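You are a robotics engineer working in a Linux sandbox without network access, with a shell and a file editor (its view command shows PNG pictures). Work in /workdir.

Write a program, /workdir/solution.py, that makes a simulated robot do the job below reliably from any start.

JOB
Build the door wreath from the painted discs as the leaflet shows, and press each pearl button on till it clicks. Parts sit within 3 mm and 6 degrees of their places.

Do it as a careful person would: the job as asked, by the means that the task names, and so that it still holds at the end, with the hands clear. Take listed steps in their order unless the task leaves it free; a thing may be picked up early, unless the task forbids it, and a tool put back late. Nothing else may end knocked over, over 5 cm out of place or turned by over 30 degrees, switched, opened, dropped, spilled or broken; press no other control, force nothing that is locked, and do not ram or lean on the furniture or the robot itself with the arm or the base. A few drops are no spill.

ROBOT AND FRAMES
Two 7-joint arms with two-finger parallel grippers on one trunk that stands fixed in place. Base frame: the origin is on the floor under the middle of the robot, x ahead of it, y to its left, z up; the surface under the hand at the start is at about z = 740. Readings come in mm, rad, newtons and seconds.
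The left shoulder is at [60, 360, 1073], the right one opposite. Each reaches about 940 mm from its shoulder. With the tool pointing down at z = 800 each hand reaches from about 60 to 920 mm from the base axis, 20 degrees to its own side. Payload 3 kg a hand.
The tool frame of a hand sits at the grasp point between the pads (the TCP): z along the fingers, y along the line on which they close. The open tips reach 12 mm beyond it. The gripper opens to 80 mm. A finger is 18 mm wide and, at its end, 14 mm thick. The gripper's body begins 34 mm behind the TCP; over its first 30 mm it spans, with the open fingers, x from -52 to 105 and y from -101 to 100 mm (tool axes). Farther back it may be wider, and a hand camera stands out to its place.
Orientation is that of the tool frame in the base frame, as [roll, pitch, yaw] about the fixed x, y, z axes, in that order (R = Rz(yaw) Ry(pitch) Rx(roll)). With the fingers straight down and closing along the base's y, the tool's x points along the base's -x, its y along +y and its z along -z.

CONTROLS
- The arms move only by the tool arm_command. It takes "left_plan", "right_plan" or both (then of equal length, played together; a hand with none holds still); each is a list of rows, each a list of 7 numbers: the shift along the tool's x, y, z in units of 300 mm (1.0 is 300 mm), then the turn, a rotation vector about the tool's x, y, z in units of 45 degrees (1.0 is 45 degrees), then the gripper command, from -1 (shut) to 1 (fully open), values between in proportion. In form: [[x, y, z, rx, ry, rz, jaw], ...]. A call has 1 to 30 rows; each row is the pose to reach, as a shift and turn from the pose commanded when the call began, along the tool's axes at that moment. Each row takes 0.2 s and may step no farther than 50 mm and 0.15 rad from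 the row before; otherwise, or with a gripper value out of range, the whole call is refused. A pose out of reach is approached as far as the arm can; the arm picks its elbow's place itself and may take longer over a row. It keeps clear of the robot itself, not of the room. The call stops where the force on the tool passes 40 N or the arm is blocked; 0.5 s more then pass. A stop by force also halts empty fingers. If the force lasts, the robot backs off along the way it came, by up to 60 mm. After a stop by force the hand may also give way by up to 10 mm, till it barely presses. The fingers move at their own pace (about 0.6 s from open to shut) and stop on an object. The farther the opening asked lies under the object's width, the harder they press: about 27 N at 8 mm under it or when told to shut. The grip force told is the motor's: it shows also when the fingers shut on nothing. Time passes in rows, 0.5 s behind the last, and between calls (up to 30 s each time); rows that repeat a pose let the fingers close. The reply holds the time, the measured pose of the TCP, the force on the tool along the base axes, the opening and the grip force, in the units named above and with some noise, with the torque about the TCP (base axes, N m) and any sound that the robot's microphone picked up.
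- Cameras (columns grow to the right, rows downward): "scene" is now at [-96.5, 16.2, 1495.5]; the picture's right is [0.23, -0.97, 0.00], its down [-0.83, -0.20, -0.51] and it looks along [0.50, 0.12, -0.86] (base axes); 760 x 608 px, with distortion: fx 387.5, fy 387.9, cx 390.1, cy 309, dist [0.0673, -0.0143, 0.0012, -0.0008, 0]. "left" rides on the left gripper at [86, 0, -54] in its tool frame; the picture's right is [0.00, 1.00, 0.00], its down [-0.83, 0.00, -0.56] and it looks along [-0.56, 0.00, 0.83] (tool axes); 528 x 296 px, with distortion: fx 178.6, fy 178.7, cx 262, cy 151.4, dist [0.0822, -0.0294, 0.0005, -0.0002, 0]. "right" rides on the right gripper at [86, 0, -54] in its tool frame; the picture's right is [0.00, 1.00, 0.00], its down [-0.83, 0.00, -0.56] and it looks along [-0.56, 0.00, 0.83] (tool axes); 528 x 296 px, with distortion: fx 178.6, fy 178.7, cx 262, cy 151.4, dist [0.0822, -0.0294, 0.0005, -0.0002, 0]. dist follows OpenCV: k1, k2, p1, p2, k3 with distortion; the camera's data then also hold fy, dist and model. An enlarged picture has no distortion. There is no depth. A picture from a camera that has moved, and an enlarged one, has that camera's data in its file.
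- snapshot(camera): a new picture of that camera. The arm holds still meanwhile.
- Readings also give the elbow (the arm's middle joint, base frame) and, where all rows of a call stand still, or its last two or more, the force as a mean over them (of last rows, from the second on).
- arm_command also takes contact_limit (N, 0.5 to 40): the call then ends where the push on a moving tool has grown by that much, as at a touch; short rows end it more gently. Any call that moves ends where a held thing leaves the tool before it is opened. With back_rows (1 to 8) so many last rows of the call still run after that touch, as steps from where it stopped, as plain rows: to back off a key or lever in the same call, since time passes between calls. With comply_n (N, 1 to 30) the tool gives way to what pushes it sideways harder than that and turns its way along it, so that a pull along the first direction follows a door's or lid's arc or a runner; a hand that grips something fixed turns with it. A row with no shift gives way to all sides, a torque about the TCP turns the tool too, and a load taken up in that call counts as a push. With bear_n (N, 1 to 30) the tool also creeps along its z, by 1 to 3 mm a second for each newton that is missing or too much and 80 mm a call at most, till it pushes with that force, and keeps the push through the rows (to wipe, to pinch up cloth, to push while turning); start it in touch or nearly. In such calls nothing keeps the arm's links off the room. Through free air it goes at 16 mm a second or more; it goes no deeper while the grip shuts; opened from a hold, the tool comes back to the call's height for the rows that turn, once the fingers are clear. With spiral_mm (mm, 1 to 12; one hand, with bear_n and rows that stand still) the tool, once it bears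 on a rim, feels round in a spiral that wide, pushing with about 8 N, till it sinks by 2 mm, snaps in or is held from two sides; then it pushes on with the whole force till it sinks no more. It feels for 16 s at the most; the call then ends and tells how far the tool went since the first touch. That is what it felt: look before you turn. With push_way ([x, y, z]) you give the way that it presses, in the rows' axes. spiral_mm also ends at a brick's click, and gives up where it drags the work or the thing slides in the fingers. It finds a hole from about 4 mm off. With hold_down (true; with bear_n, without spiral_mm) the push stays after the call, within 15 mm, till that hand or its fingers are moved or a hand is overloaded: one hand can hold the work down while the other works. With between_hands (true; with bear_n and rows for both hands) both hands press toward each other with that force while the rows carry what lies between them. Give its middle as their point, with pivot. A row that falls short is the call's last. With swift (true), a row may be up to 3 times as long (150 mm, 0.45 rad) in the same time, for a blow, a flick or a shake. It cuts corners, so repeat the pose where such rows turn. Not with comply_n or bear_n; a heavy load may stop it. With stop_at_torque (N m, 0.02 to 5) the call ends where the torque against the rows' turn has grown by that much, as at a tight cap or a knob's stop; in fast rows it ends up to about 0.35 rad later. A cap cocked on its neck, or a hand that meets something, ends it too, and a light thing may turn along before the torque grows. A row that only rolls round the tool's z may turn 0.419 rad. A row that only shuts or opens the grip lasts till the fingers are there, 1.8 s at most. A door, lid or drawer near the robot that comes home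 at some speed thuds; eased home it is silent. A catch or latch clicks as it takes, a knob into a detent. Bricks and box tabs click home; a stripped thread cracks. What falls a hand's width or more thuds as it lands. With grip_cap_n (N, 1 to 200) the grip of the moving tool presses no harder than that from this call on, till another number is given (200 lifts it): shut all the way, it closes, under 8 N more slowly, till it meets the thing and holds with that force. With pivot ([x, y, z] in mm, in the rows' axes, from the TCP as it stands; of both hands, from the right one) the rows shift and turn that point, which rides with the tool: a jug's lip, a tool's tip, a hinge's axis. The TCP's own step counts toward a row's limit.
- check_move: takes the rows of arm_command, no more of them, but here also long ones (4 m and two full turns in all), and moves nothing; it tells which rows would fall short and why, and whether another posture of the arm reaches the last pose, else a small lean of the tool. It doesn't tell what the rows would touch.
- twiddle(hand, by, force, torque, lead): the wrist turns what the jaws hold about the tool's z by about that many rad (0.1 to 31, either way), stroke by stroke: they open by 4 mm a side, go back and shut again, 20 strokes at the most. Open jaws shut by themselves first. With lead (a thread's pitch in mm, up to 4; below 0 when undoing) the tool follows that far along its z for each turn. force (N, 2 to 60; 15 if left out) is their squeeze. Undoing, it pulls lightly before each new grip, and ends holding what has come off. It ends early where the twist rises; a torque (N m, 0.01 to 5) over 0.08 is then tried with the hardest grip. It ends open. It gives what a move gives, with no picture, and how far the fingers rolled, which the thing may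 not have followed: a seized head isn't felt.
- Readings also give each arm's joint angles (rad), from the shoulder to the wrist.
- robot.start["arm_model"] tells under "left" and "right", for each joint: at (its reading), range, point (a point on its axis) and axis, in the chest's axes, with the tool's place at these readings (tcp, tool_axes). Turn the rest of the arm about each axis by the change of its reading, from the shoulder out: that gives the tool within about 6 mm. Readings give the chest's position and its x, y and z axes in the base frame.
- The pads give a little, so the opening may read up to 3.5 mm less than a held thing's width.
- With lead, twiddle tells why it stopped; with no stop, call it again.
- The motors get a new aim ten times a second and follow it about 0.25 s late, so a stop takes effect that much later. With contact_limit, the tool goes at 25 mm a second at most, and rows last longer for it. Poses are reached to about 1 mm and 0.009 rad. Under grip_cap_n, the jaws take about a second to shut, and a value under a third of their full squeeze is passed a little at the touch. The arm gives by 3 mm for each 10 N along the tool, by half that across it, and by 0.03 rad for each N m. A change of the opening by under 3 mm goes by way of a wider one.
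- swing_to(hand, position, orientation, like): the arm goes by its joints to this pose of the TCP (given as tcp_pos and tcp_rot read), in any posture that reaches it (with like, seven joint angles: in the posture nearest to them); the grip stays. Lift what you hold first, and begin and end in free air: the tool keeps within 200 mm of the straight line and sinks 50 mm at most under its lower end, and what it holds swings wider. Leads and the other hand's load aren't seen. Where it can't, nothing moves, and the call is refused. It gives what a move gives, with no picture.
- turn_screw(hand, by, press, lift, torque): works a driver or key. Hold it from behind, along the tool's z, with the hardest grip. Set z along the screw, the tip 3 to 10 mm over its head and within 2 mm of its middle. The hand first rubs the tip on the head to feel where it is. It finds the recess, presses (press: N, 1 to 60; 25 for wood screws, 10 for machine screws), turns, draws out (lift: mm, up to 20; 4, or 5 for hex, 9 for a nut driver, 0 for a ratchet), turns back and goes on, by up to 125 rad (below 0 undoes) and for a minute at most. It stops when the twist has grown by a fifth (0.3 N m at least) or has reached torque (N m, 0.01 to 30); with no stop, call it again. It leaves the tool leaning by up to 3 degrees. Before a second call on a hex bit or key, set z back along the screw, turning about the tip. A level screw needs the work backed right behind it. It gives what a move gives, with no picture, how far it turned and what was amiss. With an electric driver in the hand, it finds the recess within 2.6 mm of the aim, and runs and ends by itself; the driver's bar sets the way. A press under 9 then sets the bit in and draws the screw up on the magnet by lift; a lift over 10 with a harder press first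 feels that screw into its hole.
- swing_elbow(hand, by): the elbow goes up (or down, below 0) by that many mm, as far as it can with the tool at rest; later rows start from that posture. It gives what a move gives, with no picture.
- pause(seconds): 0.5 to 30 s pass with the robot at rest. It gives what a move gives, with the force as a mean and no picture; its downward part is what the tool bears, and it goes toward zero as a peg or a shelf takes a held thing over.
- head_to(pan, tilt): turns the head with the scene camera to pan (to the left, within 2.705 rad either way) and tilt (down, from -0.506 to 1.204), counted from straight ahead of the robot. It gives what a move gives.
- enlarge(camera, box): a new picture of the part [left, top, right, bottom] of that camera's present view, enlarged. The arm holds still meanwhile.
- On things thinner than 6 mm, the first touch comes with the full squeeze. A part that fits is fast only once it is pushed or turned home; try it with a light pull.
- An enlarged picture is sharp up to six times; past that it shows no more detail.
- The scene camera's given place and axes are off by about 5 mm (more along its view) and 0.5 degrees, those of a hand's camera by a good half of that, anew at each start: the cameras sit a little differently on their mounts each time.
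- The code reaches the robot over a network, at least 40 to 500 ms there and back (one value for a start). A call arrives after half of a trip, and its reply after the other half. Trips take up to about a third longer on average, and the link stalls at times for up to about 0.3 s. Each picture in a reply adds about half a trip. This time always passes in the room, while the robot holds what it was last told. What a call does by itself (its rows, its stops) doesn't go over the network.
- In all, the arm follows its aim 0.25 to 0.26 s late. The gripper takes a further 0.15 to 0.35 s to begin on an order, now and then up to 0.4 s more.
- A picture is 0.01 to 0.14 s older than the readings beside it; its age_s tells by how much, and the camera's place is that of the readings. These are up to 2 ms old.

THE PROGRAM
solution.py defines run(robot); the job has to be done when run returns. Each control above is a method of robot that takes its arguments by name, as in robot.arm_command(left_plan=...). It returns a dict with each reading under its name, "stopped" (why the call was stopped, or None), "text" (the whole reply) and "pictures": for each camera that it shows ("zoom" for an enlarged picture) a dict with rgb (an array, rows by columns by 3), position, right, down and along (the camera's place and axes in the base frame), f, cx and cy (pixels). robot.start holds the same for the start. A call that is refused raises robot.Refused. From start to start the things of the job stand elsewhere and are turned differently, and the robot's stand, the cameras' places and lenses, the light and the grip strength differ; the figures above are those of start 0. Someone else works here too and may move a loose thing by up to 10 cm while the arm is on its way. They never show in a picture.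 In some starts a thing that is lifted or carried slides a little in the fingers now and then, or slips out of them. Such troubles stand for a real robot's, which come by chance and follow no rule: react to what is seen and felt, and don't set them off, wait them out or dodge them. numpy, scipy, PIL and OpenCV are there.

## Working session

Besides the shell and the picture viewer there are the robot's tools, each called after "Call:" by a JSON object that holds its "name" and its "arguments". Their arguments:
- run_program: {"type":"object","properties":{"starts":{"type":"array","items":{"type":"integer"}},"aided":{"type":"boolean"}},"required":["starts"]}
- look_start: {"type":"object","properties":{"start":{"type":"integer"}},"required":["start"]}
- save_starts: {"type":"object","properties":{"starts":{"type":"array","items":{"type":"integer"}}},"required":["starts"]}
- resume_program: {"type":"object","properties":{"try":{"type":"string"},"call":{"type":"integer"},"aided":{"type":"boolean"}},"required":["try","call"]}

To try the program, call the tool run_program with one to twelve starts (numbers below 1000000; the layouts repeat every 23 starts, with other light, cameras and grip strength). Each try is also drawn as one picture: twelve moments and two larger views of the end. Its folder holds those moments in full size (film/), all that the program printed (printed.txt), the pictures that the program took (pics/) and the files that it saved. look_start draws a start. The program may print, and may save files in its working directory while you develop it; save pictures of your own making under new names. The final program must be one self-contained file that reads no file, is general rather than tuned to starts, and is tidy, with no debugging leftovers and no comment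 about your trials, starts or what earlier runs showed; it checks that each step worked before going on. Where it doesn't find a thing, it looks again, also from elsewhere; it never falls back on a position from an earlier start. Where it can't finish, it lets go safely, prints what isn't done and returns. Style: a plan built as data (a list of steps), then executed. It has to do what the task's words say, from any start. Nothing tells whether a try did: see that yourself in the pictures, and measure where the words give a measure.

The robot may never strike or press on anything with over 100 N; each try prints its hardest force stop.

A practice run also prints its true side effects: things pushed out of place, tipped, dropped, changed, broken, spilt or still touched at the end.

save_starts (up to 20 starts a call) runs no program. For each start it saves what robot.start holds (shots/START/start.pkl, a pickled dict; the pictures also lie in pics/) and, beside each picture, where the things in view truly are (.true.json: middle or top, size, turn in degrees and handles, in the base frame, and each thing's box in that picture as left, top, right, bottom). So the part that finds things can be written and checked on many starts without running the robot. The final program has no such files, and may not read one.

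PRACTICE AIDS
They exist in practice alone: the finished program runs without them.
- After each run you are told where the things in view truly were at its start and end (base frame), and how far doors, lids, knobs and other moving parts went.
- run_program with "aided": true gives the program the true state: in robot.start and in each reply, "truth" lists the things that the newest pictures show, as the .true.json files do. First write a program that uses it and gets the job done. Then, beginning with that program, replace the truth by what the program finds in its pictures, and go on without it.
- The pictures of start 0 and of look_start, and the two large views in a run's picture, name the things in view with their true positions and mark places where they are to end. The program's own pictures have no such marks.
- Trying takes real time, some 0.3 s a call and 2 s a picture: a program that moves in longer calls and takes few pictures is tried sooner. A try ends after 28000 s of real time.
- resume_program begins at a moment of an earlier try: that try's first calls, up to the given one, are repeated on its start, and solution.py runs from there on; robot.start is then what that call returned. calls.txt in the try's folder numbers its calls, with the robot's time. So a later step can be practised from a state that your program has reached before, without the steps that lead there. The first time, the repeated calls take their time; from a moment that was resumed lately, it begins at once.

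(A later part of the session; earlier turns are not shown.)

View /workdir/v/a.png

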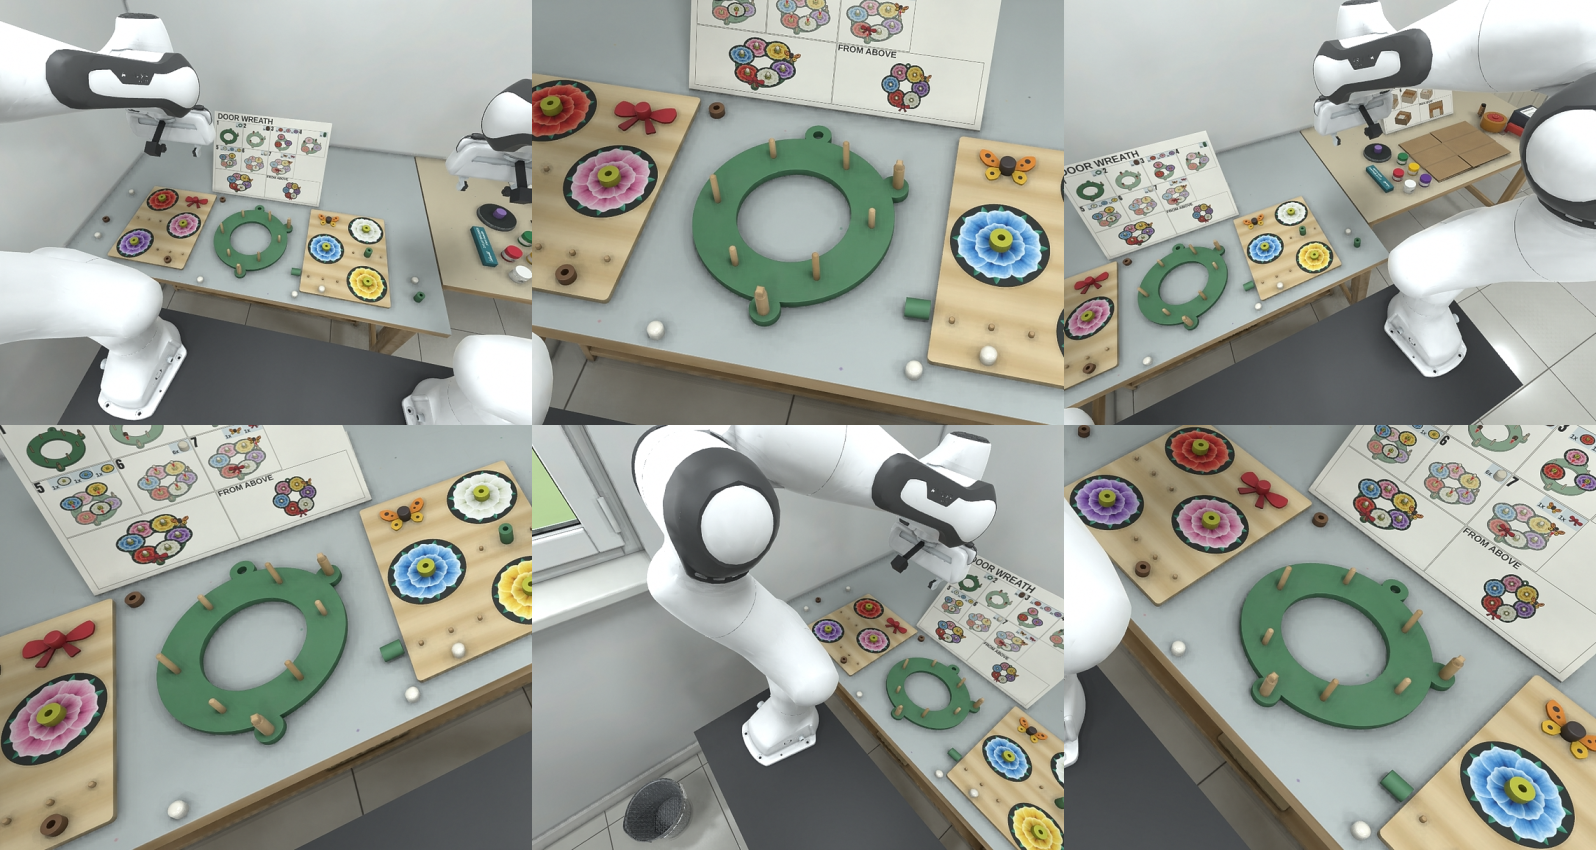

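```bash
cd /workdir && ls && wc -l src/*.py && cat mk.sh ed.py lg.sh && cat src/a_geometry.py src/b_shapes.py
```

```text
__pycache__
calls.py
core.py
dev_collect.py
dev_rec.py
dev_run.py
ed.py
lg.sh
mk.sh
mont.py
old
ov.py
pics
rec.py
rp.py
runs
shots
solution.py
src
start0
t1.py
t10.py
t2.py
t3.py
t4.py
t5.py
t6.py
t7.py
t8.py
t9.py
v
   100 src/a_geometry.py
   193 src/b_shapes.py
   234 src/c_vision.py
   204 src/d_world.py
   390 src/e_hands.py
   122 src/f_finding.py
   279 src/g_survey.py
   230 src/h_planning.py
   268 src/i_builder.py
  2020 total
#!/bin/bash
# usage: mk.sh [dev files...]   builds core.py and solution.py
cd /workdir; cat src/[a-z]_*.py > core.py; cat core.py "$@" > solution.py; python3 -m py_compile solution.py
import glob
def sub(key, old, new):
    path=glob.glob(f'/workdir/src/{key}_*.py')[0] if len(key)==1 else key
    s=open(path).read(); assert s.count(old)==1, (path, s.count(old), old); open(path,'w').write(s.replace(old,new))
def between(key, a, b, new):
    path=glob.glob(f'/workdir/src/{key}_*.py')[0] if len(key)==1 else key
    s=open(path).read(); assert s.count(a)==1,(s.count(a),a); i=s.index(a); j=s.index(b,i) if b else len(s); open(path,'w').write(s[:i]+new+s[j:])
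#!/bin/bash
# lg.sh RUN.START first last [extra exclude]
d=$(printf "runs/%03d_start%s" ${1%.*} ${1#*.})
awk -v a=$2 -v b=$3 '{n=substr($1,2)+0} n>=a && n<=b' $d/log.txt | grep -v -E "${4:-sightings|hue|fixture|calibrate|find_ring}" | cut -c1-190
"""Build the door wreath with a two-armed robot.

Lengths are in mm, angles in degrees, and a pose is a 4 x 4 matrix in the robot's base frame.
PLAN lists the leaflet's steps; Builder carries them out and checks each one.
"""
from dataclasses import dataclass
from itertools import accumulate, product

import cv2
import numpy as np
from numpy.linalg import inv, norm
from scipy.optimize import linear_sum_assignment
from scipy.spatial.transform import Rotation

# ------------------------------------------------------------------------------------ poses

X, Y, Z = np.eye(3)


class Setback(Exception):
    """An action did not work out; the step may be tried again."""


def shift(offsets):
    """Poses that translate by the offsets."""
    offsets = np.asarray(offsets, float)
    poses = np.tile(np.eye(4), offsets.shape[:-1] + (1, 1))
    poses[..., :3, 3] = offsets
    return poses


def turn(axis, degrees):
    """Poses that rotate about the axis; the axis' length scales the angle."""
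    vectors = np.radians(degrees)[..., None] * axis
    poses = shift(np.zeros_like(vectors))
    matrices = Rotation.from_rotvec(vectors.reshape(-1, 3)).as_matrix()
    poses[..., :3, :3] = matrices.reshape(vectors.shape + (3,))
    return poses


def spot(poses):
    """The origins of poses."""
    return poses[..., :3, 3]


def placed(poses, points):
    """Points given in the frames of the poses, in the outer frame."""
    return points @ np.swapaxes(poses[..., :3, :3], -1, -2) + spot(poses)[..., None, :]


def unit(vectors):
    return vectors / (norm(vectors, axis=-1, keepdims=True) + 1e-9)


def dot(a, b):
    return (a * b).sum(-1)


def angle_between(a, b):
    return np.degrees(np.arccos(np.clip(dot(unit(a), unit(b)), -1, 1)))


def tilt(poses):
    """How far the z axes of poses are from pointing up."""
    return angle_between(poses[..., :3, 2], Z)


def heading(vectors):
    return np.degrees(np.arctan2(vectors[..., 1], vectors[..., 0]))


def polar(radius, degrees, height=0.0):
    angle = np.radians(degrees)
    return np.stack(np.broadcast_arrays(radius * np.cos(angle), radius * np.sin(angle), height), -1)


def rotation_vector(poses):
    """The turns of poses as rotation vectors, in radians."""
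    return Rotation.from_matrix(poses[..., :3, :3]).as_rotvec()


def turn_between(a, b):
    """The angles between the orientations of poses."""
    return np.degrees(norm(rotation_vector(inv(a) @ b), axis=-1))


def blend(a, b, share):
    """The pose that lies that share of the way from one pose to another."""
    return a @ shift(share * spot(inv(a) @ b)) @ turn(rotation_vector(inv(a) @ b), np.degrees(share))


def grid(xs, ys, z=0.0):
    return np.array(list(product(xs, ys, [z])), float)


def fingers_down(yaw=0.0, pitch=0.0):
    """Tool poses that point down; a positive pitch raises the camera's side."""
    return turn(Z, yaw) @ turn(Y, 180.0 + np.asarray(pitch))


# ----------------------------------------------------------------------------------- shapes


def circle(radius, height, centre=(0, 0), start=0, end=360):
    return polar(radius, np.linspace(start, end, 73), height) + [*centre, 0]


def rectangle(x0, x1, y0, y1, height):
    return np.array([(x0, y0, height), (x1, y0, height), (x1, y1, height), (x0, y1, height),
                     (x0, y0, height)], float)


def mirrored(*lines):
    return [np.asarray(line) * [1, side, 1] for line in lines for side in (1, -1)]


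def flat(height, *corners):
    return np.array([(x, y, height) for x, y in corners])


def turned(*profile, centre=(0, 0)):
    """The vertices of a convex turned solid, from its (radius, height) profile."""
    return np.vstack([circle(radius, height, centre)[:-1:2] for radius, height in profile])


def along(line, spacing):
    """Evenly spaced points on a polyline, and its direction at each."""
    legs = np.diff(line, axis=0)
    run = np.r_[0, np.cumsum(norm(legs, axis=1))]
    count = max(int(run[-1] / spacing), 6)
    marks = (np.arange(count) + 0.5) * run[-1] / count
    leg = np.searchsorted(run, marks) - 1
    directions = unit(legs[leg])
    return line[leg] + directions * (marks - run[leg])[:, None], directions


class Shape:
    """The edges that a rigid thing shows.

    They are the silhouettes of its convex solids and the lines on its upper and under faces.
    Covers are upright cylinders (x, y, radius, bottom, top) that hide what lies behind them.
    """

    def __init__(self, spacing, solids=(), upper=(), under=(), covers=()):
        self.spacing, self.solids, self.upper, self.under = spacing, solids, upper, under
        self.covers = np.reshape(covers, (-1, 5))
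        self.lines = [[along(line, spacing) for line in lines] for lines in (upper, under)]

    def edges(self, view, pose):
        """Points on the edges that the view shows, and the edges' normals in its picture."""
        eye = placed(inv(pose), view.eye[None])[0]
        pieces = [(np.zeros((0, 3)), np.zeros((0, 3)))]
        for solid in self.solids:
            pixels = view.project(placed(pose, solid)).astype(np.float32)
            hull = cv2.convexHull(pixels, returnPoints=False)[:, 0]
            pieces.append(along(solid[np.r_[hull, hull[0]]], self.spacing))
        for lines, facing in zip(self.lines, (1, -1)):
            pieces += [line for line in lines if facing * unit(eye - line[0][0])[2] > 0.12]
        points, directions = (np.vstack(column) for column in zip(*pieces))
        shown = ~self.covered(points, eye)
        points, directions = placed(pose, points[shown]), directions[shown] @ pose[:3, :3].T
        tangents = unit(view.project(points + 0.1 * directions) - view.project(points))
        shown = view.shows(points)
        return points[shown], tangents[shown, ::-1] * [1, -1]

    def covered(self, points, eye):
        rays = (eye - points)[:, None]
        centres = self.covers[:, :2] - points[:, None, :2]
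        rise = np.maximum(rays[..., 2], 1e-6)
        enter = np.maximum(self.covers[:, 3] - points[:, None, 2], 0.3) / rise
        leave = (self.covers[:, 4] - points[:, None, 2]) / rise
        nearest = dot(centres, rays[..., :2]) / (dot(rays[..., :2], rays[..., :2]) + 1e-9)
        miss = norm(np.clip(nearest, enter, leave)[..., None] * rays[..., :2] - centres, axis=-1)
        return ((leave > enter) & (miss < self.covers[:, 2] - 0.3)).any(1)


@dataclass(eq=False)
class Kind:
    """A kind of loose part. Its origin is the middle of its underside."""
    name: str
    count: int
    shape: Shape
    radius: float  # of the round body that the fingers hold
    height: float
    span: float = 0.0  # radius of the plate or wings round the body
    deck: float = 0.0  # their thickness
    crown: float = 0.0  # height of the body's rounded top
    reversible: bool = False
    keyed: bool = False  # fits its post only when turned right
    clicks: bool = False
    rights_itself: float = 0.0  # the tilt from which it falls back on its underside

    @property
    def extent(self):
        return max(self.span, self.radius)

    def lowest(self, poses):
        """The height of the part's lowest point in each pose."""
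        return placed(poses, np.vstack([*self.shape.solids, circle(0.9 * self.span, 0)]))[..., 2].min(-1)


BORE = 4.54


def spacer(name, height, rights_itself):
    shape = Shape(1.2, [turned((10.45, 0), (10.9, 0.45), (10.9, height - 0.45), (10.45, height))],
                  upper=[circle(10.77, height - 0.13), circle(BORE, height)],
                  under=[circle(10.77, 0.13), circle(BORE, 0)])
    return Kind(name, 3, shape, 10.9, height, reversible=True, rights_itself=rights_itself)


def disc(colour):
    hub, plate = turned((13.4, 1.2), (13.4, 13.55), (12.95, 14)), np.vstack([circle(60, 0), circle(60, 1.2)])
    shape = Shape(2.5, [hub, plate], upper=[circle(13.27, 13.87), circle(BORE, 14)], covers=[(0, 0, 13.4, 0, 14)])
    return Kind(colour + " disc", 1, shape, 13.4, 14, span=60, deck=1.2, rights_itself=30)


def ornament(name, span, *lines):
    knob = turned((10.45, 4.5), (10.45, 16.3), (10, 17.3), (9, 17.7))
    shape = Shape(1.8, [knob], upper=mirrored(*lines), covers=[(0, 0, 10.45, 0, 17.5)])
    return Kind(name, 1, shape, 10.45, 17.7, span=span, deck=4.5, crown=1.4, keyed=True,
                rights_itself=30)


SHORT = spacer("short spacer", 12, rights_itself=40)
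TALL = spacer("tall spacer", 28, rights_itself=24)
DISCS = RED, PINK, VIOLET, WHITE, BLUE, YELLOW = [
    disc(colour) for colour in ("red", "pink", "violet", "white", "blue", "yellow")]
PEARL = Kind("pearl button", 6,
             Shape(1.0, [turned((9, 0), (9, 12), (7.7, 14.6), (4, 15.7), (0.5, 16))],
                   under=[circle(9, 0), circle(4.3, 0)]),
             9, 16, crown=4, clicks=True, rights_itself=32)
PEARL_HOLE = Shape(0.7, under=[circle(4.3, 0)])
BOW = ornament(
    "bow", 45,
    flat(4, (7.8, 10.9), (15.1, 24.4), (17.9, 32.1), (18.3, 38.2), (14.1, 41.7), (7.7, 43.9),
         (0.1, 43.9), (-5.9, 42.2), (-9, 36.2), (-9.9, 28.9), (-5.6, 11.8)),
    flat(3, (-7.8, 10.6), (-26.3, 27), (-29.1, 26.9), (-31, 21.8), (-34, 17.3), (-32.4, 14.3),
         (-11.1, 5.6)))
BUTTERFLY = ornament(
    "butterfly", 45,
    flat(4.2, (10.1, 9), (17.2, 14.5), (26, 23), (27.6, 29.7), (27.5, 35.4), (21, 36.6),
         (14, 35.8), (2.6, 26.7), (0.9, 19), (0.3, 12)),
    flat(3.9, (-0.3, 12), (-1.2, 22.2), (-11.5, 27.1), (-21.5, 20.4), (-18, 10.7), (-8.9, 7.7)),
    circle(4, 4.5, (16.9, 26)), circle(2.2, 4.5, (8.9, 19)), circle(3, 4.2, (-12.1, 18)))
KINDS = [SHORT, TALL, *DISCS, PEARL, BOW, BUTTERFLY]


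# The fixtures' origins are on the table. The ring's x axis points at its hanger.
TABLE_HEIGHT = 740.0
RING_TOP, RING_INNER, RING_OUTER = 13.8, 71.2, 125.0
HANGER = (134.2, 0)
BOARD_TOP, BOARD_HALF = 9.2, (167.3, 131.5)
BOARD_PINS = [(103, 65), (0, -65), (-103, 65), (118, -65),
              *[(x, y + step) for x, y in ((0, 68), (-114.5, -67)) for step in (-44, 0, 44)]]
TABLE_FRONT, TABLE_HALF = -200.0, 600.0
TABLE = Shape(12, upper=[flat(0, (TABLE_FRONT, 400), (TABLE_FRONT, -TABLE_HALF), (300, -TABLE_HALF))])
LEAFLET_AHEAD, LEAFLET_HALF, LEAFLET_TOP, LEAFLET_SLOPE = 191.0, 210.0, 265.5, 1.732
LEAFLET = Shape(8, upper=[frame[:, [0, 1, 0]] / [LEAFLET_SLOPE, 1, 1] for frame in (
    rectangle(5.7, LEAFLET_TOP, -LEAFLET_HALF, LEAFLET_HALF, 0), rectangle(12.7, 238.7, -201, 201, 0))])
BOARD_PLACES = [(8, 315, 0), (8, -315, 0)]
BOARD = Shape(8, upper=[rectangle(-BOARD_HALF[0], BOARD_HALF[0], -BOARD_HALF[1], BOARD_HALF[1],
                                  BOARD_TOP)])


@dataclass(frozen=True)
class Peg:
    """A round peg or a square-tipped post on the ring."""
    bearing: float
    top: float
    square: bool = False

    @property
    def offset(self):
        return polar(138 if self.square else 98, self.bearing)

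    def solids(self, level):
        """Its solids above the level."""
        centre, top = self.offset[:2], self.top
        if not self.square:
            return [turned((4, level), (4, top - 1.8), (2.7, top), centre=centre)]
        tip = [rectangle(-half, half, -half, half, z)[:4] + self.offset
               for half, z in ((4, POST_SHOULDER), (4, top - 1.7), (2.8, top))]
        return [np.vstack(tip), turned((7, RING_TOP), (7, POST_SHOULDER), centre=centre)]


POST_SHOULDER = 50.2
SHORT_PEGS = RED_PEG, PINK_PEG, VIOLET_PEG = [Peg(bearing, 47.5) for bearing in (150, 30, -90)]
TALL_PEGS = WHITE_PEG, BLUE_PEG, YELLOW_PEG = [Peg(bearing, 63.5) for bearing in (-150, 90, -30)]
POSTS = BUTTERFLY_POST, BOW_POST = [Peg(bearing, 61.6, square=True) for bearing in (-60, 180)]
PEGS = SHORT_PEGS + TALL_PEGS + POSTS
```

```bash
cd /workdir && cat src/c_vision.py src/d_world.py
```

```text
# ----------------------------------------------------------------------------------- vision

FIXED, FREE = 0.01, 30.0
ON_TABLE = (FREE, FREE, FIXED, FIXED, FIXED, FREE)  # slack along and about x, y and z
LEVEL, LOOSE = (FREE, FREE, 1.0, FIXED, FIXED, FREE), (FREE, FREE, 1.0, 15, 15, FREE)
MOUNT_SLACK = np.array([5, 5, 5, 0.6, 0.6, 0.6])  # of a camera


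def gradients(image):
    smooth = cv2.GaussianBlur(image, (0, 0), 0.9)
    return [cv2.Sobel(smooth, cv2.CV_32F, *order, scale=1 / 8) for order in ((1, 0), (0, 1))]


def edge_strength(gx, gy, normals):
    """How much more the colour changes along the normals than across them."""
    nx, ny = normals[..., :1], normals[..., 1:]
    return np.maximum(norm(gx * nx + gy * ny, axis=-1) - 0.7 * norm(gy * nx - gx * ny, axis=-1), 0)


def sample(image, pixels):
    return cv2.remap(image, pixels.astype(np.float32), None, cv2.INTER_LINEAR,
                     borderMode=cv2.BORDER_REPLICATE)


def camera_pose(picture):
    """The camera's pose as the robot gives it: x to the right, y down and z along the view."""
    left, _, right = np.linalg.svd(np.column_stack([picture[key] for key in ("right", "down", "along")]))
    pose = shift(picture["position"])
    pose[:3, :3] = left @ right
    return pose


class View:
    """An enlarged picture, and the camera that took it."""

    def __init__(self, picture, source):
        self.rgb = picture["rgb"].astype(np.float32)
        self.focal, self.centre = picture["f"], np.array([picture["cx"], picture["cy"]])
        self.size = np.array(self.rgb.shape[1::-1])
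        self.given = camera_pose(picture)
        self.source, self.tool, self.opening = source, source.pose, source.opening
        self.gradients = gradients(self.rgb)
        self.edge_maps = {}

    @property
    def camera(self):
        return self.given @ self.source.mount

    @property
    def eye(self):
        return spot(self.camera)

    def local(self, points):
        camera = self.camera
        return (points - spot(camera)) @ camera[:3, :3]

    def project(self, points):
        local = self.local(points)
        return local[..., :2] / np.maximum(local[..., 2:], 1) * self.focal + self.centre

    def pixel_size(self, points):
        return self.local(points)[..., 2] / self.focal

    def shows(self, points):
        """Which points are in the picture and not behind a finger."""
        pixels = self.project(points)
        shown = ((pixels > 2) & (pixels < self.size - 3)).all(-1)
        if self.tool is not None:
            eye = placed(inv(self.tool), self.eye[None])[0]
            rays = (points - self.eye) @ self.tool[:3, :3] + 1e-9
            for box, side in product(FINGER_BOXES, (1, -1)):
                corners = (box + Y * self.opening / 2) * [1, side, 1]
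                a, b = (corners[0] - eye) / rays, (corners[1] - eye) / rays
                enter, leave = np.minimum(a, b).max(-1), np.maximum(a, b).min(-1)
                shown &= (enter > leave) | (enter > 1)
        return shown

    def colours(self, points):
        return sample(self.rgb, self.project(points)[None])[0]

    def nearest_edges(self, points, normals, reach):
        """For each point, the distance along its normal to the best edge in reach, and its weight."""
        size = self.pixel_size(points)
        pixels = max(reach / size.mean(), 1.6)
        steps = np.linspace(-pixels, pixels, 2 * int(min(pixels * 1.4 + 1, 30)) + 1)
        probes = self.project(points)[:, None] + steps[:, None] * normals[:, None]
        strength = edge_strength(*[sample(g, probes) for g in self.gradients], normals[:, None])
        before, here, after = strength[:, :-2], strength[:, 1:-1], strength[:, 2:]
        peaks = here * ((here >= before) & (here > after))
        best = np.arange(len(points)), (peaks * np.exp(-(steps[1:-1] / pixels) ** 2)).argmax(1)
        bend = np.minimum(before[best] - 2 * here[best] + after[best], -1e-6)
        nudge = np.clip((before[best] - after[best]) / bend / 2, -1, 1) * (steps[1] - steps[0])
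        return (steps[1:-1][best[1]] + nudge) * size, peaks[best] / (peaks[best] + 2.5)

    def edge_map(self, zoom):
        """Closeness to an edge of each of eight directions, in the picture shrunk by the zoom."""
        if zoom not in self.edge_maps:
            gx, gy = gradients(cv2.resize(self.rgb, None, fx=zoom, fy=zoom, interpolation=cv2.INTER_AREA))
            maps = []
            for normal in polar(1, np.arange(8) * 22.5)[:, :2].astype(np.float32):
                strength = edge_strength(gx, gy, normal)
                strength = np.maximum(strength - cv2.GaussianBlur(strength, (0, 0), 2.5), 0)
                closeness = cv2.dilate(strength / (strength + 3), np.ones((3, 3)))
                maps.append(cv2.GaussianBlur(closeness, (0, 0), 0.8))
            self.edge_maps[zoom] = np.array(maps)
        return self.edge_maps[zoom]

    def match(self, shape, pose, offsets, zoom):
        """How well the shape's edges fall on the picture's, for each offset from the pose."""
        points, normals = shape.edges(self, pose)
        stride = len(points) // 80 + 1
        points, normals = points[::stride], normals[::stride]
        maps = self.edge_map(zoom)
        pixels = ((self.project(points + offsets[:, None]) + 0.5) * zoom).astype(int)
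        columns, rows = np.clip(pixels, 0, np.array(maps.shape[:0:-1]) - 1).transpose(2, 0, 1)
        directions = np.round(heading(normals) / 22.5).astype(int) % 8
        return maps[directions, rows, columns].sum(1) / (len(points) + 4)


def agreement(shape, pose, views, tolerance=0.3):
    """The share, from 0 to 1, of the shape's edges that the views bear out."""
    total, count = 0.0, 4
    for view in views:
        points, normals = shape.edges(view, pose)
        if len(points):
            slack = max(tolerance, 0.8 * view.pixel_size(points).mean())
            gaps, weights = view.nearest_edges(points, normals, 2.5 * slack)
            total, count = total + weights @ np.exp(-0.5 * (gaps / slack) ** 2), count + len(points)
    return total / count


def refine(shape, pose, views, reaches, slack, axes=np.eye(3), calibrate=None):
    """The pose moved until the shape's edges lie on those of the views.

    Slack is how far the pose may be off along and about the axes. With calibrate, that camera's
    mount is adjusted too.
    """
    scale = np.array([1, 1, 1, *np.radians([1, 1, 1])] * 2)
    stiffness = np.diag(1 / np.r_[slack, MOUNT_SLACK] ** 2)
    middle = shape.solids[0].mean(0) if len(shape.solids) == 1 else np.zeros(3)
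    moved = np.zeros(12)
    for reach in reaches:
        pivot = placed(pose, middle[None])[0]
        rows = [np.zeros((0, 14))]
        for view in views:
            points, normals = shape.edges(view, pose)
            if len(points):
                local = view.local(points)
                pull = np.c_[normals, -dot(normals, local[:, :2]) / local[:, 2]]
                outer = pull @ view.camera[:3, :3].T
                mount = -np.c_[pull, np.cross(local, pull)] * (calibrate is not None)
                rows.append(np.c_[outer @ axes, np.cross(points - pivot, outer) @ axes, mount,
                                  np.transpose(view.nearest_edges(points, normals, reach))])
        rows = np.vstack(rows)
        jacobian, gaps, step = rows[:, :12] * scale, rows[:, 12], np.zeros(12)
        for _ in range(5):
            weights = 4 * rows[:, 13] / (1 + ((gaps - jacobian @ step) * 2.5 / reach) ** 2) ** 2
            weighted = jacobian.T * weights
            step = np.linalg.solve(weighted @ jacobian + stiffness, weighted @ gaps - stiffness @ moved)
        moved += step
        pose = shift(pivot + axes @ step[:3]) @ turn(axes @ step[3:6], 1) @ shift(-pivot) @ pose
        if calibrate:
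            calibrate.mount = calibrate.mount @ shift(step[6:9]) @ turn(step[9:], 1)
    return pose


def locate(shape, views, guesses, radius, step, slack, axes=np.eye(3), keep=4):
    """The best-fitting pose and its agreement, searched round the guesses along two of the axes."""
    marks = np.arange(-(radius // step), radius // step + 1) * step
    offsets = grid(marks, marks) @ axes.T
    zooms = [min(1, round(2 * view.pixel_size(spot(guesses[0])) / step, 2)) for view in views]
    scores = np.array([sum(view.match(shape, guess, offsets, zoom) for view, zoom in zip(views, zooms))
                       for guess in guesses])
    reaches = [max(step * factor, 0.6) for factor in (2.5, 2, 1.5, 1, 0.7, 0.5)]
    poses = [refine(shape, shift(offsets[scores[k].argmax()]) @ guesses[k], views, reaches, slack, axes)
             for k in np.argsort(-scores.max(1))[:keep]]
    fits = [agreement(shape, pose, views, 0.3 * step) for pose in poses]
    return poses[np.argmax(fits)], max(fits)


class Camera:
    """A camera that may sit a little off its given place; the mount is that difference."""
    pose = opening = None  # of the gripper that it rides on

    def __init__(self, robot, name):
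        picture = robot.start["pictures"][name]
        self.robot, self.name = robot, name
        self.frame = np.array(picture["rgb"].shape[1::-1])
        self.focal, self.centre = picture["f"], np.array([picture["cx"], picture["cy"]])
        self.distortion = picture["dist"][:2]
        self.placement = camera_pose(picture)
        self.mount = np.eye(4)
        self.cast = np.zeros(2)

    def enlarge(self, corner, size):
        box = np.round(np.r_[corner, corner + size]).astype(int).tolist()
        return View(self.robot.enlarge(camera=self.name, box=box)["pictures"]["zoom"], self)

    def photograph(self, point, span):
        """An enlarged picture that covers the span round the point."""
        local = placed(inv(self.placement @ self.mount), point[None])[0]
        ray = local[:2] / local[2]
        bulge = 1 + np.dot(self.distortion, min(ray @ ray, 2) ** np.array([1, 2]))
        share = np.clip(self.focal * span * norm(local) / local[2] ** 2 / self.frame[1], 1 / 6, 1)
        size = self.frame * share
        return self.enlarge(np.clip(self.centre + self.focal * bulge * ray - size / 2, 0, self.frame - size), size)


class Head(Camera):
    """The scene camera."""

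    def __init__(self, robot):
        super().__init__(robot, "scene")

    def align(self, seen, true):
        """Set the mount so that the camera's lines of sight to the seen points meet the true ones."""
        rows = [np.diag(1 / MOUNT_SLACK)]
        gaps = [np.zeros(6)]
        for ray, point in zip(unit(placed(inv(self.placement), seen)), placed(inv(self.placement), true)):
            rows.append(np.cross(ray, np.r_[np.eye(3), np.radians(np.cross(np.eye(3), point))]).T)
            gaps.append(np.cross(ray, point))
        change = np.linalg.lstsq(np.vstack(rows), np.concatenate(gaps), rcond=None)[0]
        self.mount = shift(change[:3]) @ turn(change[3:], 1)

    def face(self, point):
        """Turn toward the point and take a whole picture."""
        sight = point - spot(self.placement)
        dip = np.arctan2(-sight[2], norm(sight[:2]))
        self.robot.head_to(pan=float(np.radians(heading(sight))), tilt=float(np.clip(dip, 0, 1.2)))
        view = self.enlarge(np.zeros(2), self.frame)
        self.placement = view.given
        return view


# ------------------------------------------------------------------------------------ world


def prism(centre, top, half=(0, 0), radius=0.0, yaw=0.0, slope=(0, 0)):
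    """An obstacle: a rounded rectangle, raised from below to a top that may slope."""
    return np.array([*centre[:2], top, *half, radius, yaw, *slope], float)


def block(pose, centre, top, half=(0, 0), radius=0.0, slope=(0, 0)):
    """A prism given in the frame of an upright pose."""
    x, y, z = placed(pose, np.array([[*centre[:2], top]], float))[0]
    return prism((x, y), z, half, radius, heading(pose[:3, 0]), slope)


def prism_gaps(solid, points):
    """How far points lie beside a prism, and how far above it."""
    x, y, top, half_x, half_y, radius, yaw, slope_x, slope_y = solid
    cos, sin = polar(1, yaw)[:2]
    dx, dy = points[..., 0] - x, points[..., 1] - y
    u, v = dx * cos + dy * sin, dy * cos - dx * sin
    out_u, out_v = abs(u) - half_x, abs(v) - half_y
    beside = (np.hypot(np.maximum(out_u, 0), np.maximum(out_v, 0))
              + np.minimum(np.maximum(out_u, out_v), 0) - radius)
    above = (points[..., 2] - top - slope_x * u - slope_y * v) / norm([1, slope_x, slope_y])
    return beside, above


def distance(solids, points, limit):
    """The distance from each point to the nearest prism, up to the limit; negative inside one."""
    points, shape = points.reshape(-1, 3), points.shape[:-1]
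    nearest = np.full(len(points), float(limit))
    low, high = points.min(0, initial=np.inf), points.max(0, initial=-np.inf)
    for solid in solids:
        extent = norm(solid[3:5]) + solid[5]
        ceiling = solid[2] + extent * norm(solid[7:]) + limit
        if low[2] > ceiling or norm(solid[:2] - np.clip(solid[:2], low[:2], high[:2])) > extent + limit:
            continue
        near = np.flatnonzero((points[:, 2] < ceiling) & (abs(points[:, 1] - solid[1]) < extent + limit))
        beside, above = prism_gaps(solid, points[near])
        gaps = np.hypot(np.maximum(beside, 0), np.maximum(above, 0)) + np.minimum(np.maximum(beside, above), 0)
        nearest[near] = np.minimum(nearest[near], gaps)
    return nearest.reshape(shape)


@dataclass(eq=False)
class Part:
    kind: Kind
    pose: np.ndarray
    fit: float = 0.0
    measured: bool = False  # from close by

    @property
    def middle(self):
        return spot(self.pose) + self.pose[:3, 2] * self.kind.height / 2

    def prisms(self):
        kind, axis = self.kind, self.pose[:3, 2]
        lean, level = norm(axis[:2]), abs(axis[2])
        top = self.middle[2] + level * kind.height / 2 + lean * kind.radius
        solids = [prism(self.middle, top, (lean * kind.height / 2, (1 - level) * kind.radius),
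                        level * kind.radius, heading(axis))]
        if kind.span:
            slope = -axis[:2] * np.sign(axis[2]) / max(level, 0.3)
            solids.append(prism(spot(self.pose), self.pose[2, 3] + kind.deck, radius=kind.span, slope=slope))
        return solids


class Wreath:
    """The ring and the parts stacked on its pegs."""

    def __init__(self, pose):
        self.pose = pose
        self.stacks = {peg: [] for peg in PEGS}

    def level(self, peg, layers=None):
        """The height of the face that bears the next part, or the part after so many layers."""
        base = POST_SHOULDER if peg.square else RING_TOP
        return base + sum(kind.height for kind in self.stacks[peg][:layers])

    def seat(self, peg, layers=None):
        return self.pose @ shift(peg.offset + Z * self.level(peg, layers))

    def tip(self, peg):
        return placed(self.pose, (peg.offset + Z * peg.top)[None])[0]

    def mounted(self):
        """Each mounted part's kind and its offset from the ring's origin."""
        return [(kind, peg.offset + Z * self.level(peg, layer))
                for peg, stack in self.stacks.items() for layer, kind in enumerate(stack)]

    def covers(self):
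        covers = [(*peg.offset[:2], 4, 0, peg.top) for peg in PEGS]
        covers += [(*peg.offset[:2], 7, 0, POST_SHOULDER) for peg in POSTS]
        for kind, (x, y, z) in self.mounted():
            covers += [(x, y, kind.radius, z, z + kind.height - 3 * kind.clicks),
                       (x, y, kind.span, z, z + 1)]
        return np.array(covers)

    def peg_shape(self, peg):
        return Shape(0.6, peg.solids(self.level(peg)), covers=self.covers())

    def shape(self):
        solids = [solid for peg in PEGS for solid in peg.solids(min(self.level(peg), peg.top - 2))]
        lines = [circle(RING_INNER, RING_TOP), circle(7, RING_TOP, HANGER),
                 circle(18, RING_TOP, HANGER, -105, 105),
                 *[circle(RING_OUTER, RING_TOP, (0, 0), *arc) for arc in ((8, 176), (184, 296), (304, 352))],
                 *[circle(14, RING_TOP, post.offset[:2], post.bearing - 120, post.bearing + 120) for post in POSTS]]
        for kind, offset in self.mounted():
            solids += [solid + offset for solid in kind.shape.solids]
            lines += [line + offset for line in kind.shape.upper]
        return Shape(4, solids, lines, covers=self.covers())

    def prisms(self):
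        width = (RING_OUTER - RING_INNER) / 2
        solids = [block(self.pose, centre, RING_TOP, radius=width + 0.5)
                  for centre in polar(RING_INNER + width, np.arange(0, 360, 10))]
        solids.append(block(self.pose, HANGER, RING_TOP, radius=18))
        solids += [block(self.pose, post.offset, RING_TOP, radius=14) for post in POSTS]
        solids += [block(self.pose, peg.offset, peg.top, radius=7 if peg.square else 4.5) for peg in PEGS]
        return solids + [solid for kind, offset in self.mounted()
                         for solid in Part(kind, self.pose @ shift(offset)).prisms()]


class World:
    """What is known about the bench and the things on it."""

    def __init__(self):
        self.table = self.leaflet = None
        self.boards = []
        self.wreath = Wreath(None)
        self.parts = []
        self.doubt = 20.0  # how far the fixtures may be from where they were seen

    def loose(self, kind):
        return [part for part in self.parts if part.kind is kind]

    def missing(self, kind):
        """How many parts of the kind are neither mounted nor known to lie somewhere."""
        return kind.count - len(self.loose(kind)) - sum(stack.count(kind) for stack in self.wreath.stacks.values())

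    def on_table(self, points, margin=0.0):
        x, y, _ = placed(inv(self.table), points).T
        return (x > TABLE_FRONT + margin) & (abs(y) < TABLE_HALF - margin)

    def floors(self):
        """The flat things on which a part can stand."""
        return [block(self.table, (0, 0), 0, (3000, 3000)),
                *[block(board, (0, 0), BOARD_TOP, BOARD_HALF, 0.8) for board in self.boards]]

    def pins(self):
        return [block(board, (x, side * y), BOARD_TOP + 8, radius=4)
                for board, side in zip(self.boards, (1, -1)) for x, y in BOARD_PINS]

    def surroundings(self):
        """The wall, the things on the next bench, the leaflet and the robot's shoulders."""
        depth = LEAFLET_TOP / LEAFLET_SLOPE / 2
        return [block(self.table, (0, TABLE_HALF + 305), 2000, (2000, 300), self.doubt),
                block(self.table, (300, -TABLE_HALF - 350), 100, (350, 300)),
                block(self.table, (400, -TABLE_HALF - 600), 300, (350, 300)),
                block(self.leaflet, (depth, 0), LEAFLET_TOP / 2 + 2 * self.doubt, (depth, LEAFLET_HALF),
                      self.doubt, (LEAFLET_SLOPE, 0)),
                block(self.leaflet, (2 * depth + 20, 0), LEAFLET_TOP + self.doubt, (25, LEAFLET_HALF), self.doubt),
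                prism((60, 360), 1150, radius=100), prism((60, -360), 1150, radius=100)]

    def things(self, but=None):
        """The wreath and the loose parts, but for one."""
        return self.wreath.prisms() + [solid for part in self.parts if part is not but for solid in part.prisms()]

    def obstacles(self, but=None):
        return self.surroundings() + self.pins() + self.things(but)

    def solids(self, but=None):
        return self.floors() + self.obstacles(but)

    def surfaces(self, but=None):
        """The solids on which a part can rest, highest first."""
        return sorted(self.floors() + [solid for solid in self.things(but) if solid[5] > 20], key=lambda solid: -solid[2])

    def levels(self, point, but=None):
        """The heights of the surfaces on which a part near the point may rest."""
        levels = []
        for solid in self.surfaces(but):
            beside = prism_gaps(solid, point)[0]
            if beside < 20 and not any(abs(solid[2] - level) < 2 for level in levels):
                levels.append(solid[2])
            if beside < -25:
                break
        return levels

    def bears(self, part, level, but=None):
        """Whether the part could lie flat at the level: on a surface there, and clear of the higher ones."""
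        girth = 0.7 * part.kind.span or min(part.kind.radius, part.kind.height / 2) - 4
        for solid in self.surfaces(but):
            if prism_gaps(solid, part.middle)[0] < (girth if solid[2] > level + 2 else 3):
                return abs(solid[2] - level) <= 2
        return False

    def hidden(self, point, eye):
        """Whether something known covers the point, as seen from the eye."""
        heights = TABLE_HEIGHT + np.r_[BOARD_TOP + 0.7, np.arange(13, 76, 3), np.arange(80, 270, 10)]
        line = point + np.outer((heights - point[2]) / (eye - point)[2], eye - point)
        return distance(self.surroundings() + self.things(), line[heights < eye[2]], 5).min() < 0.5
```

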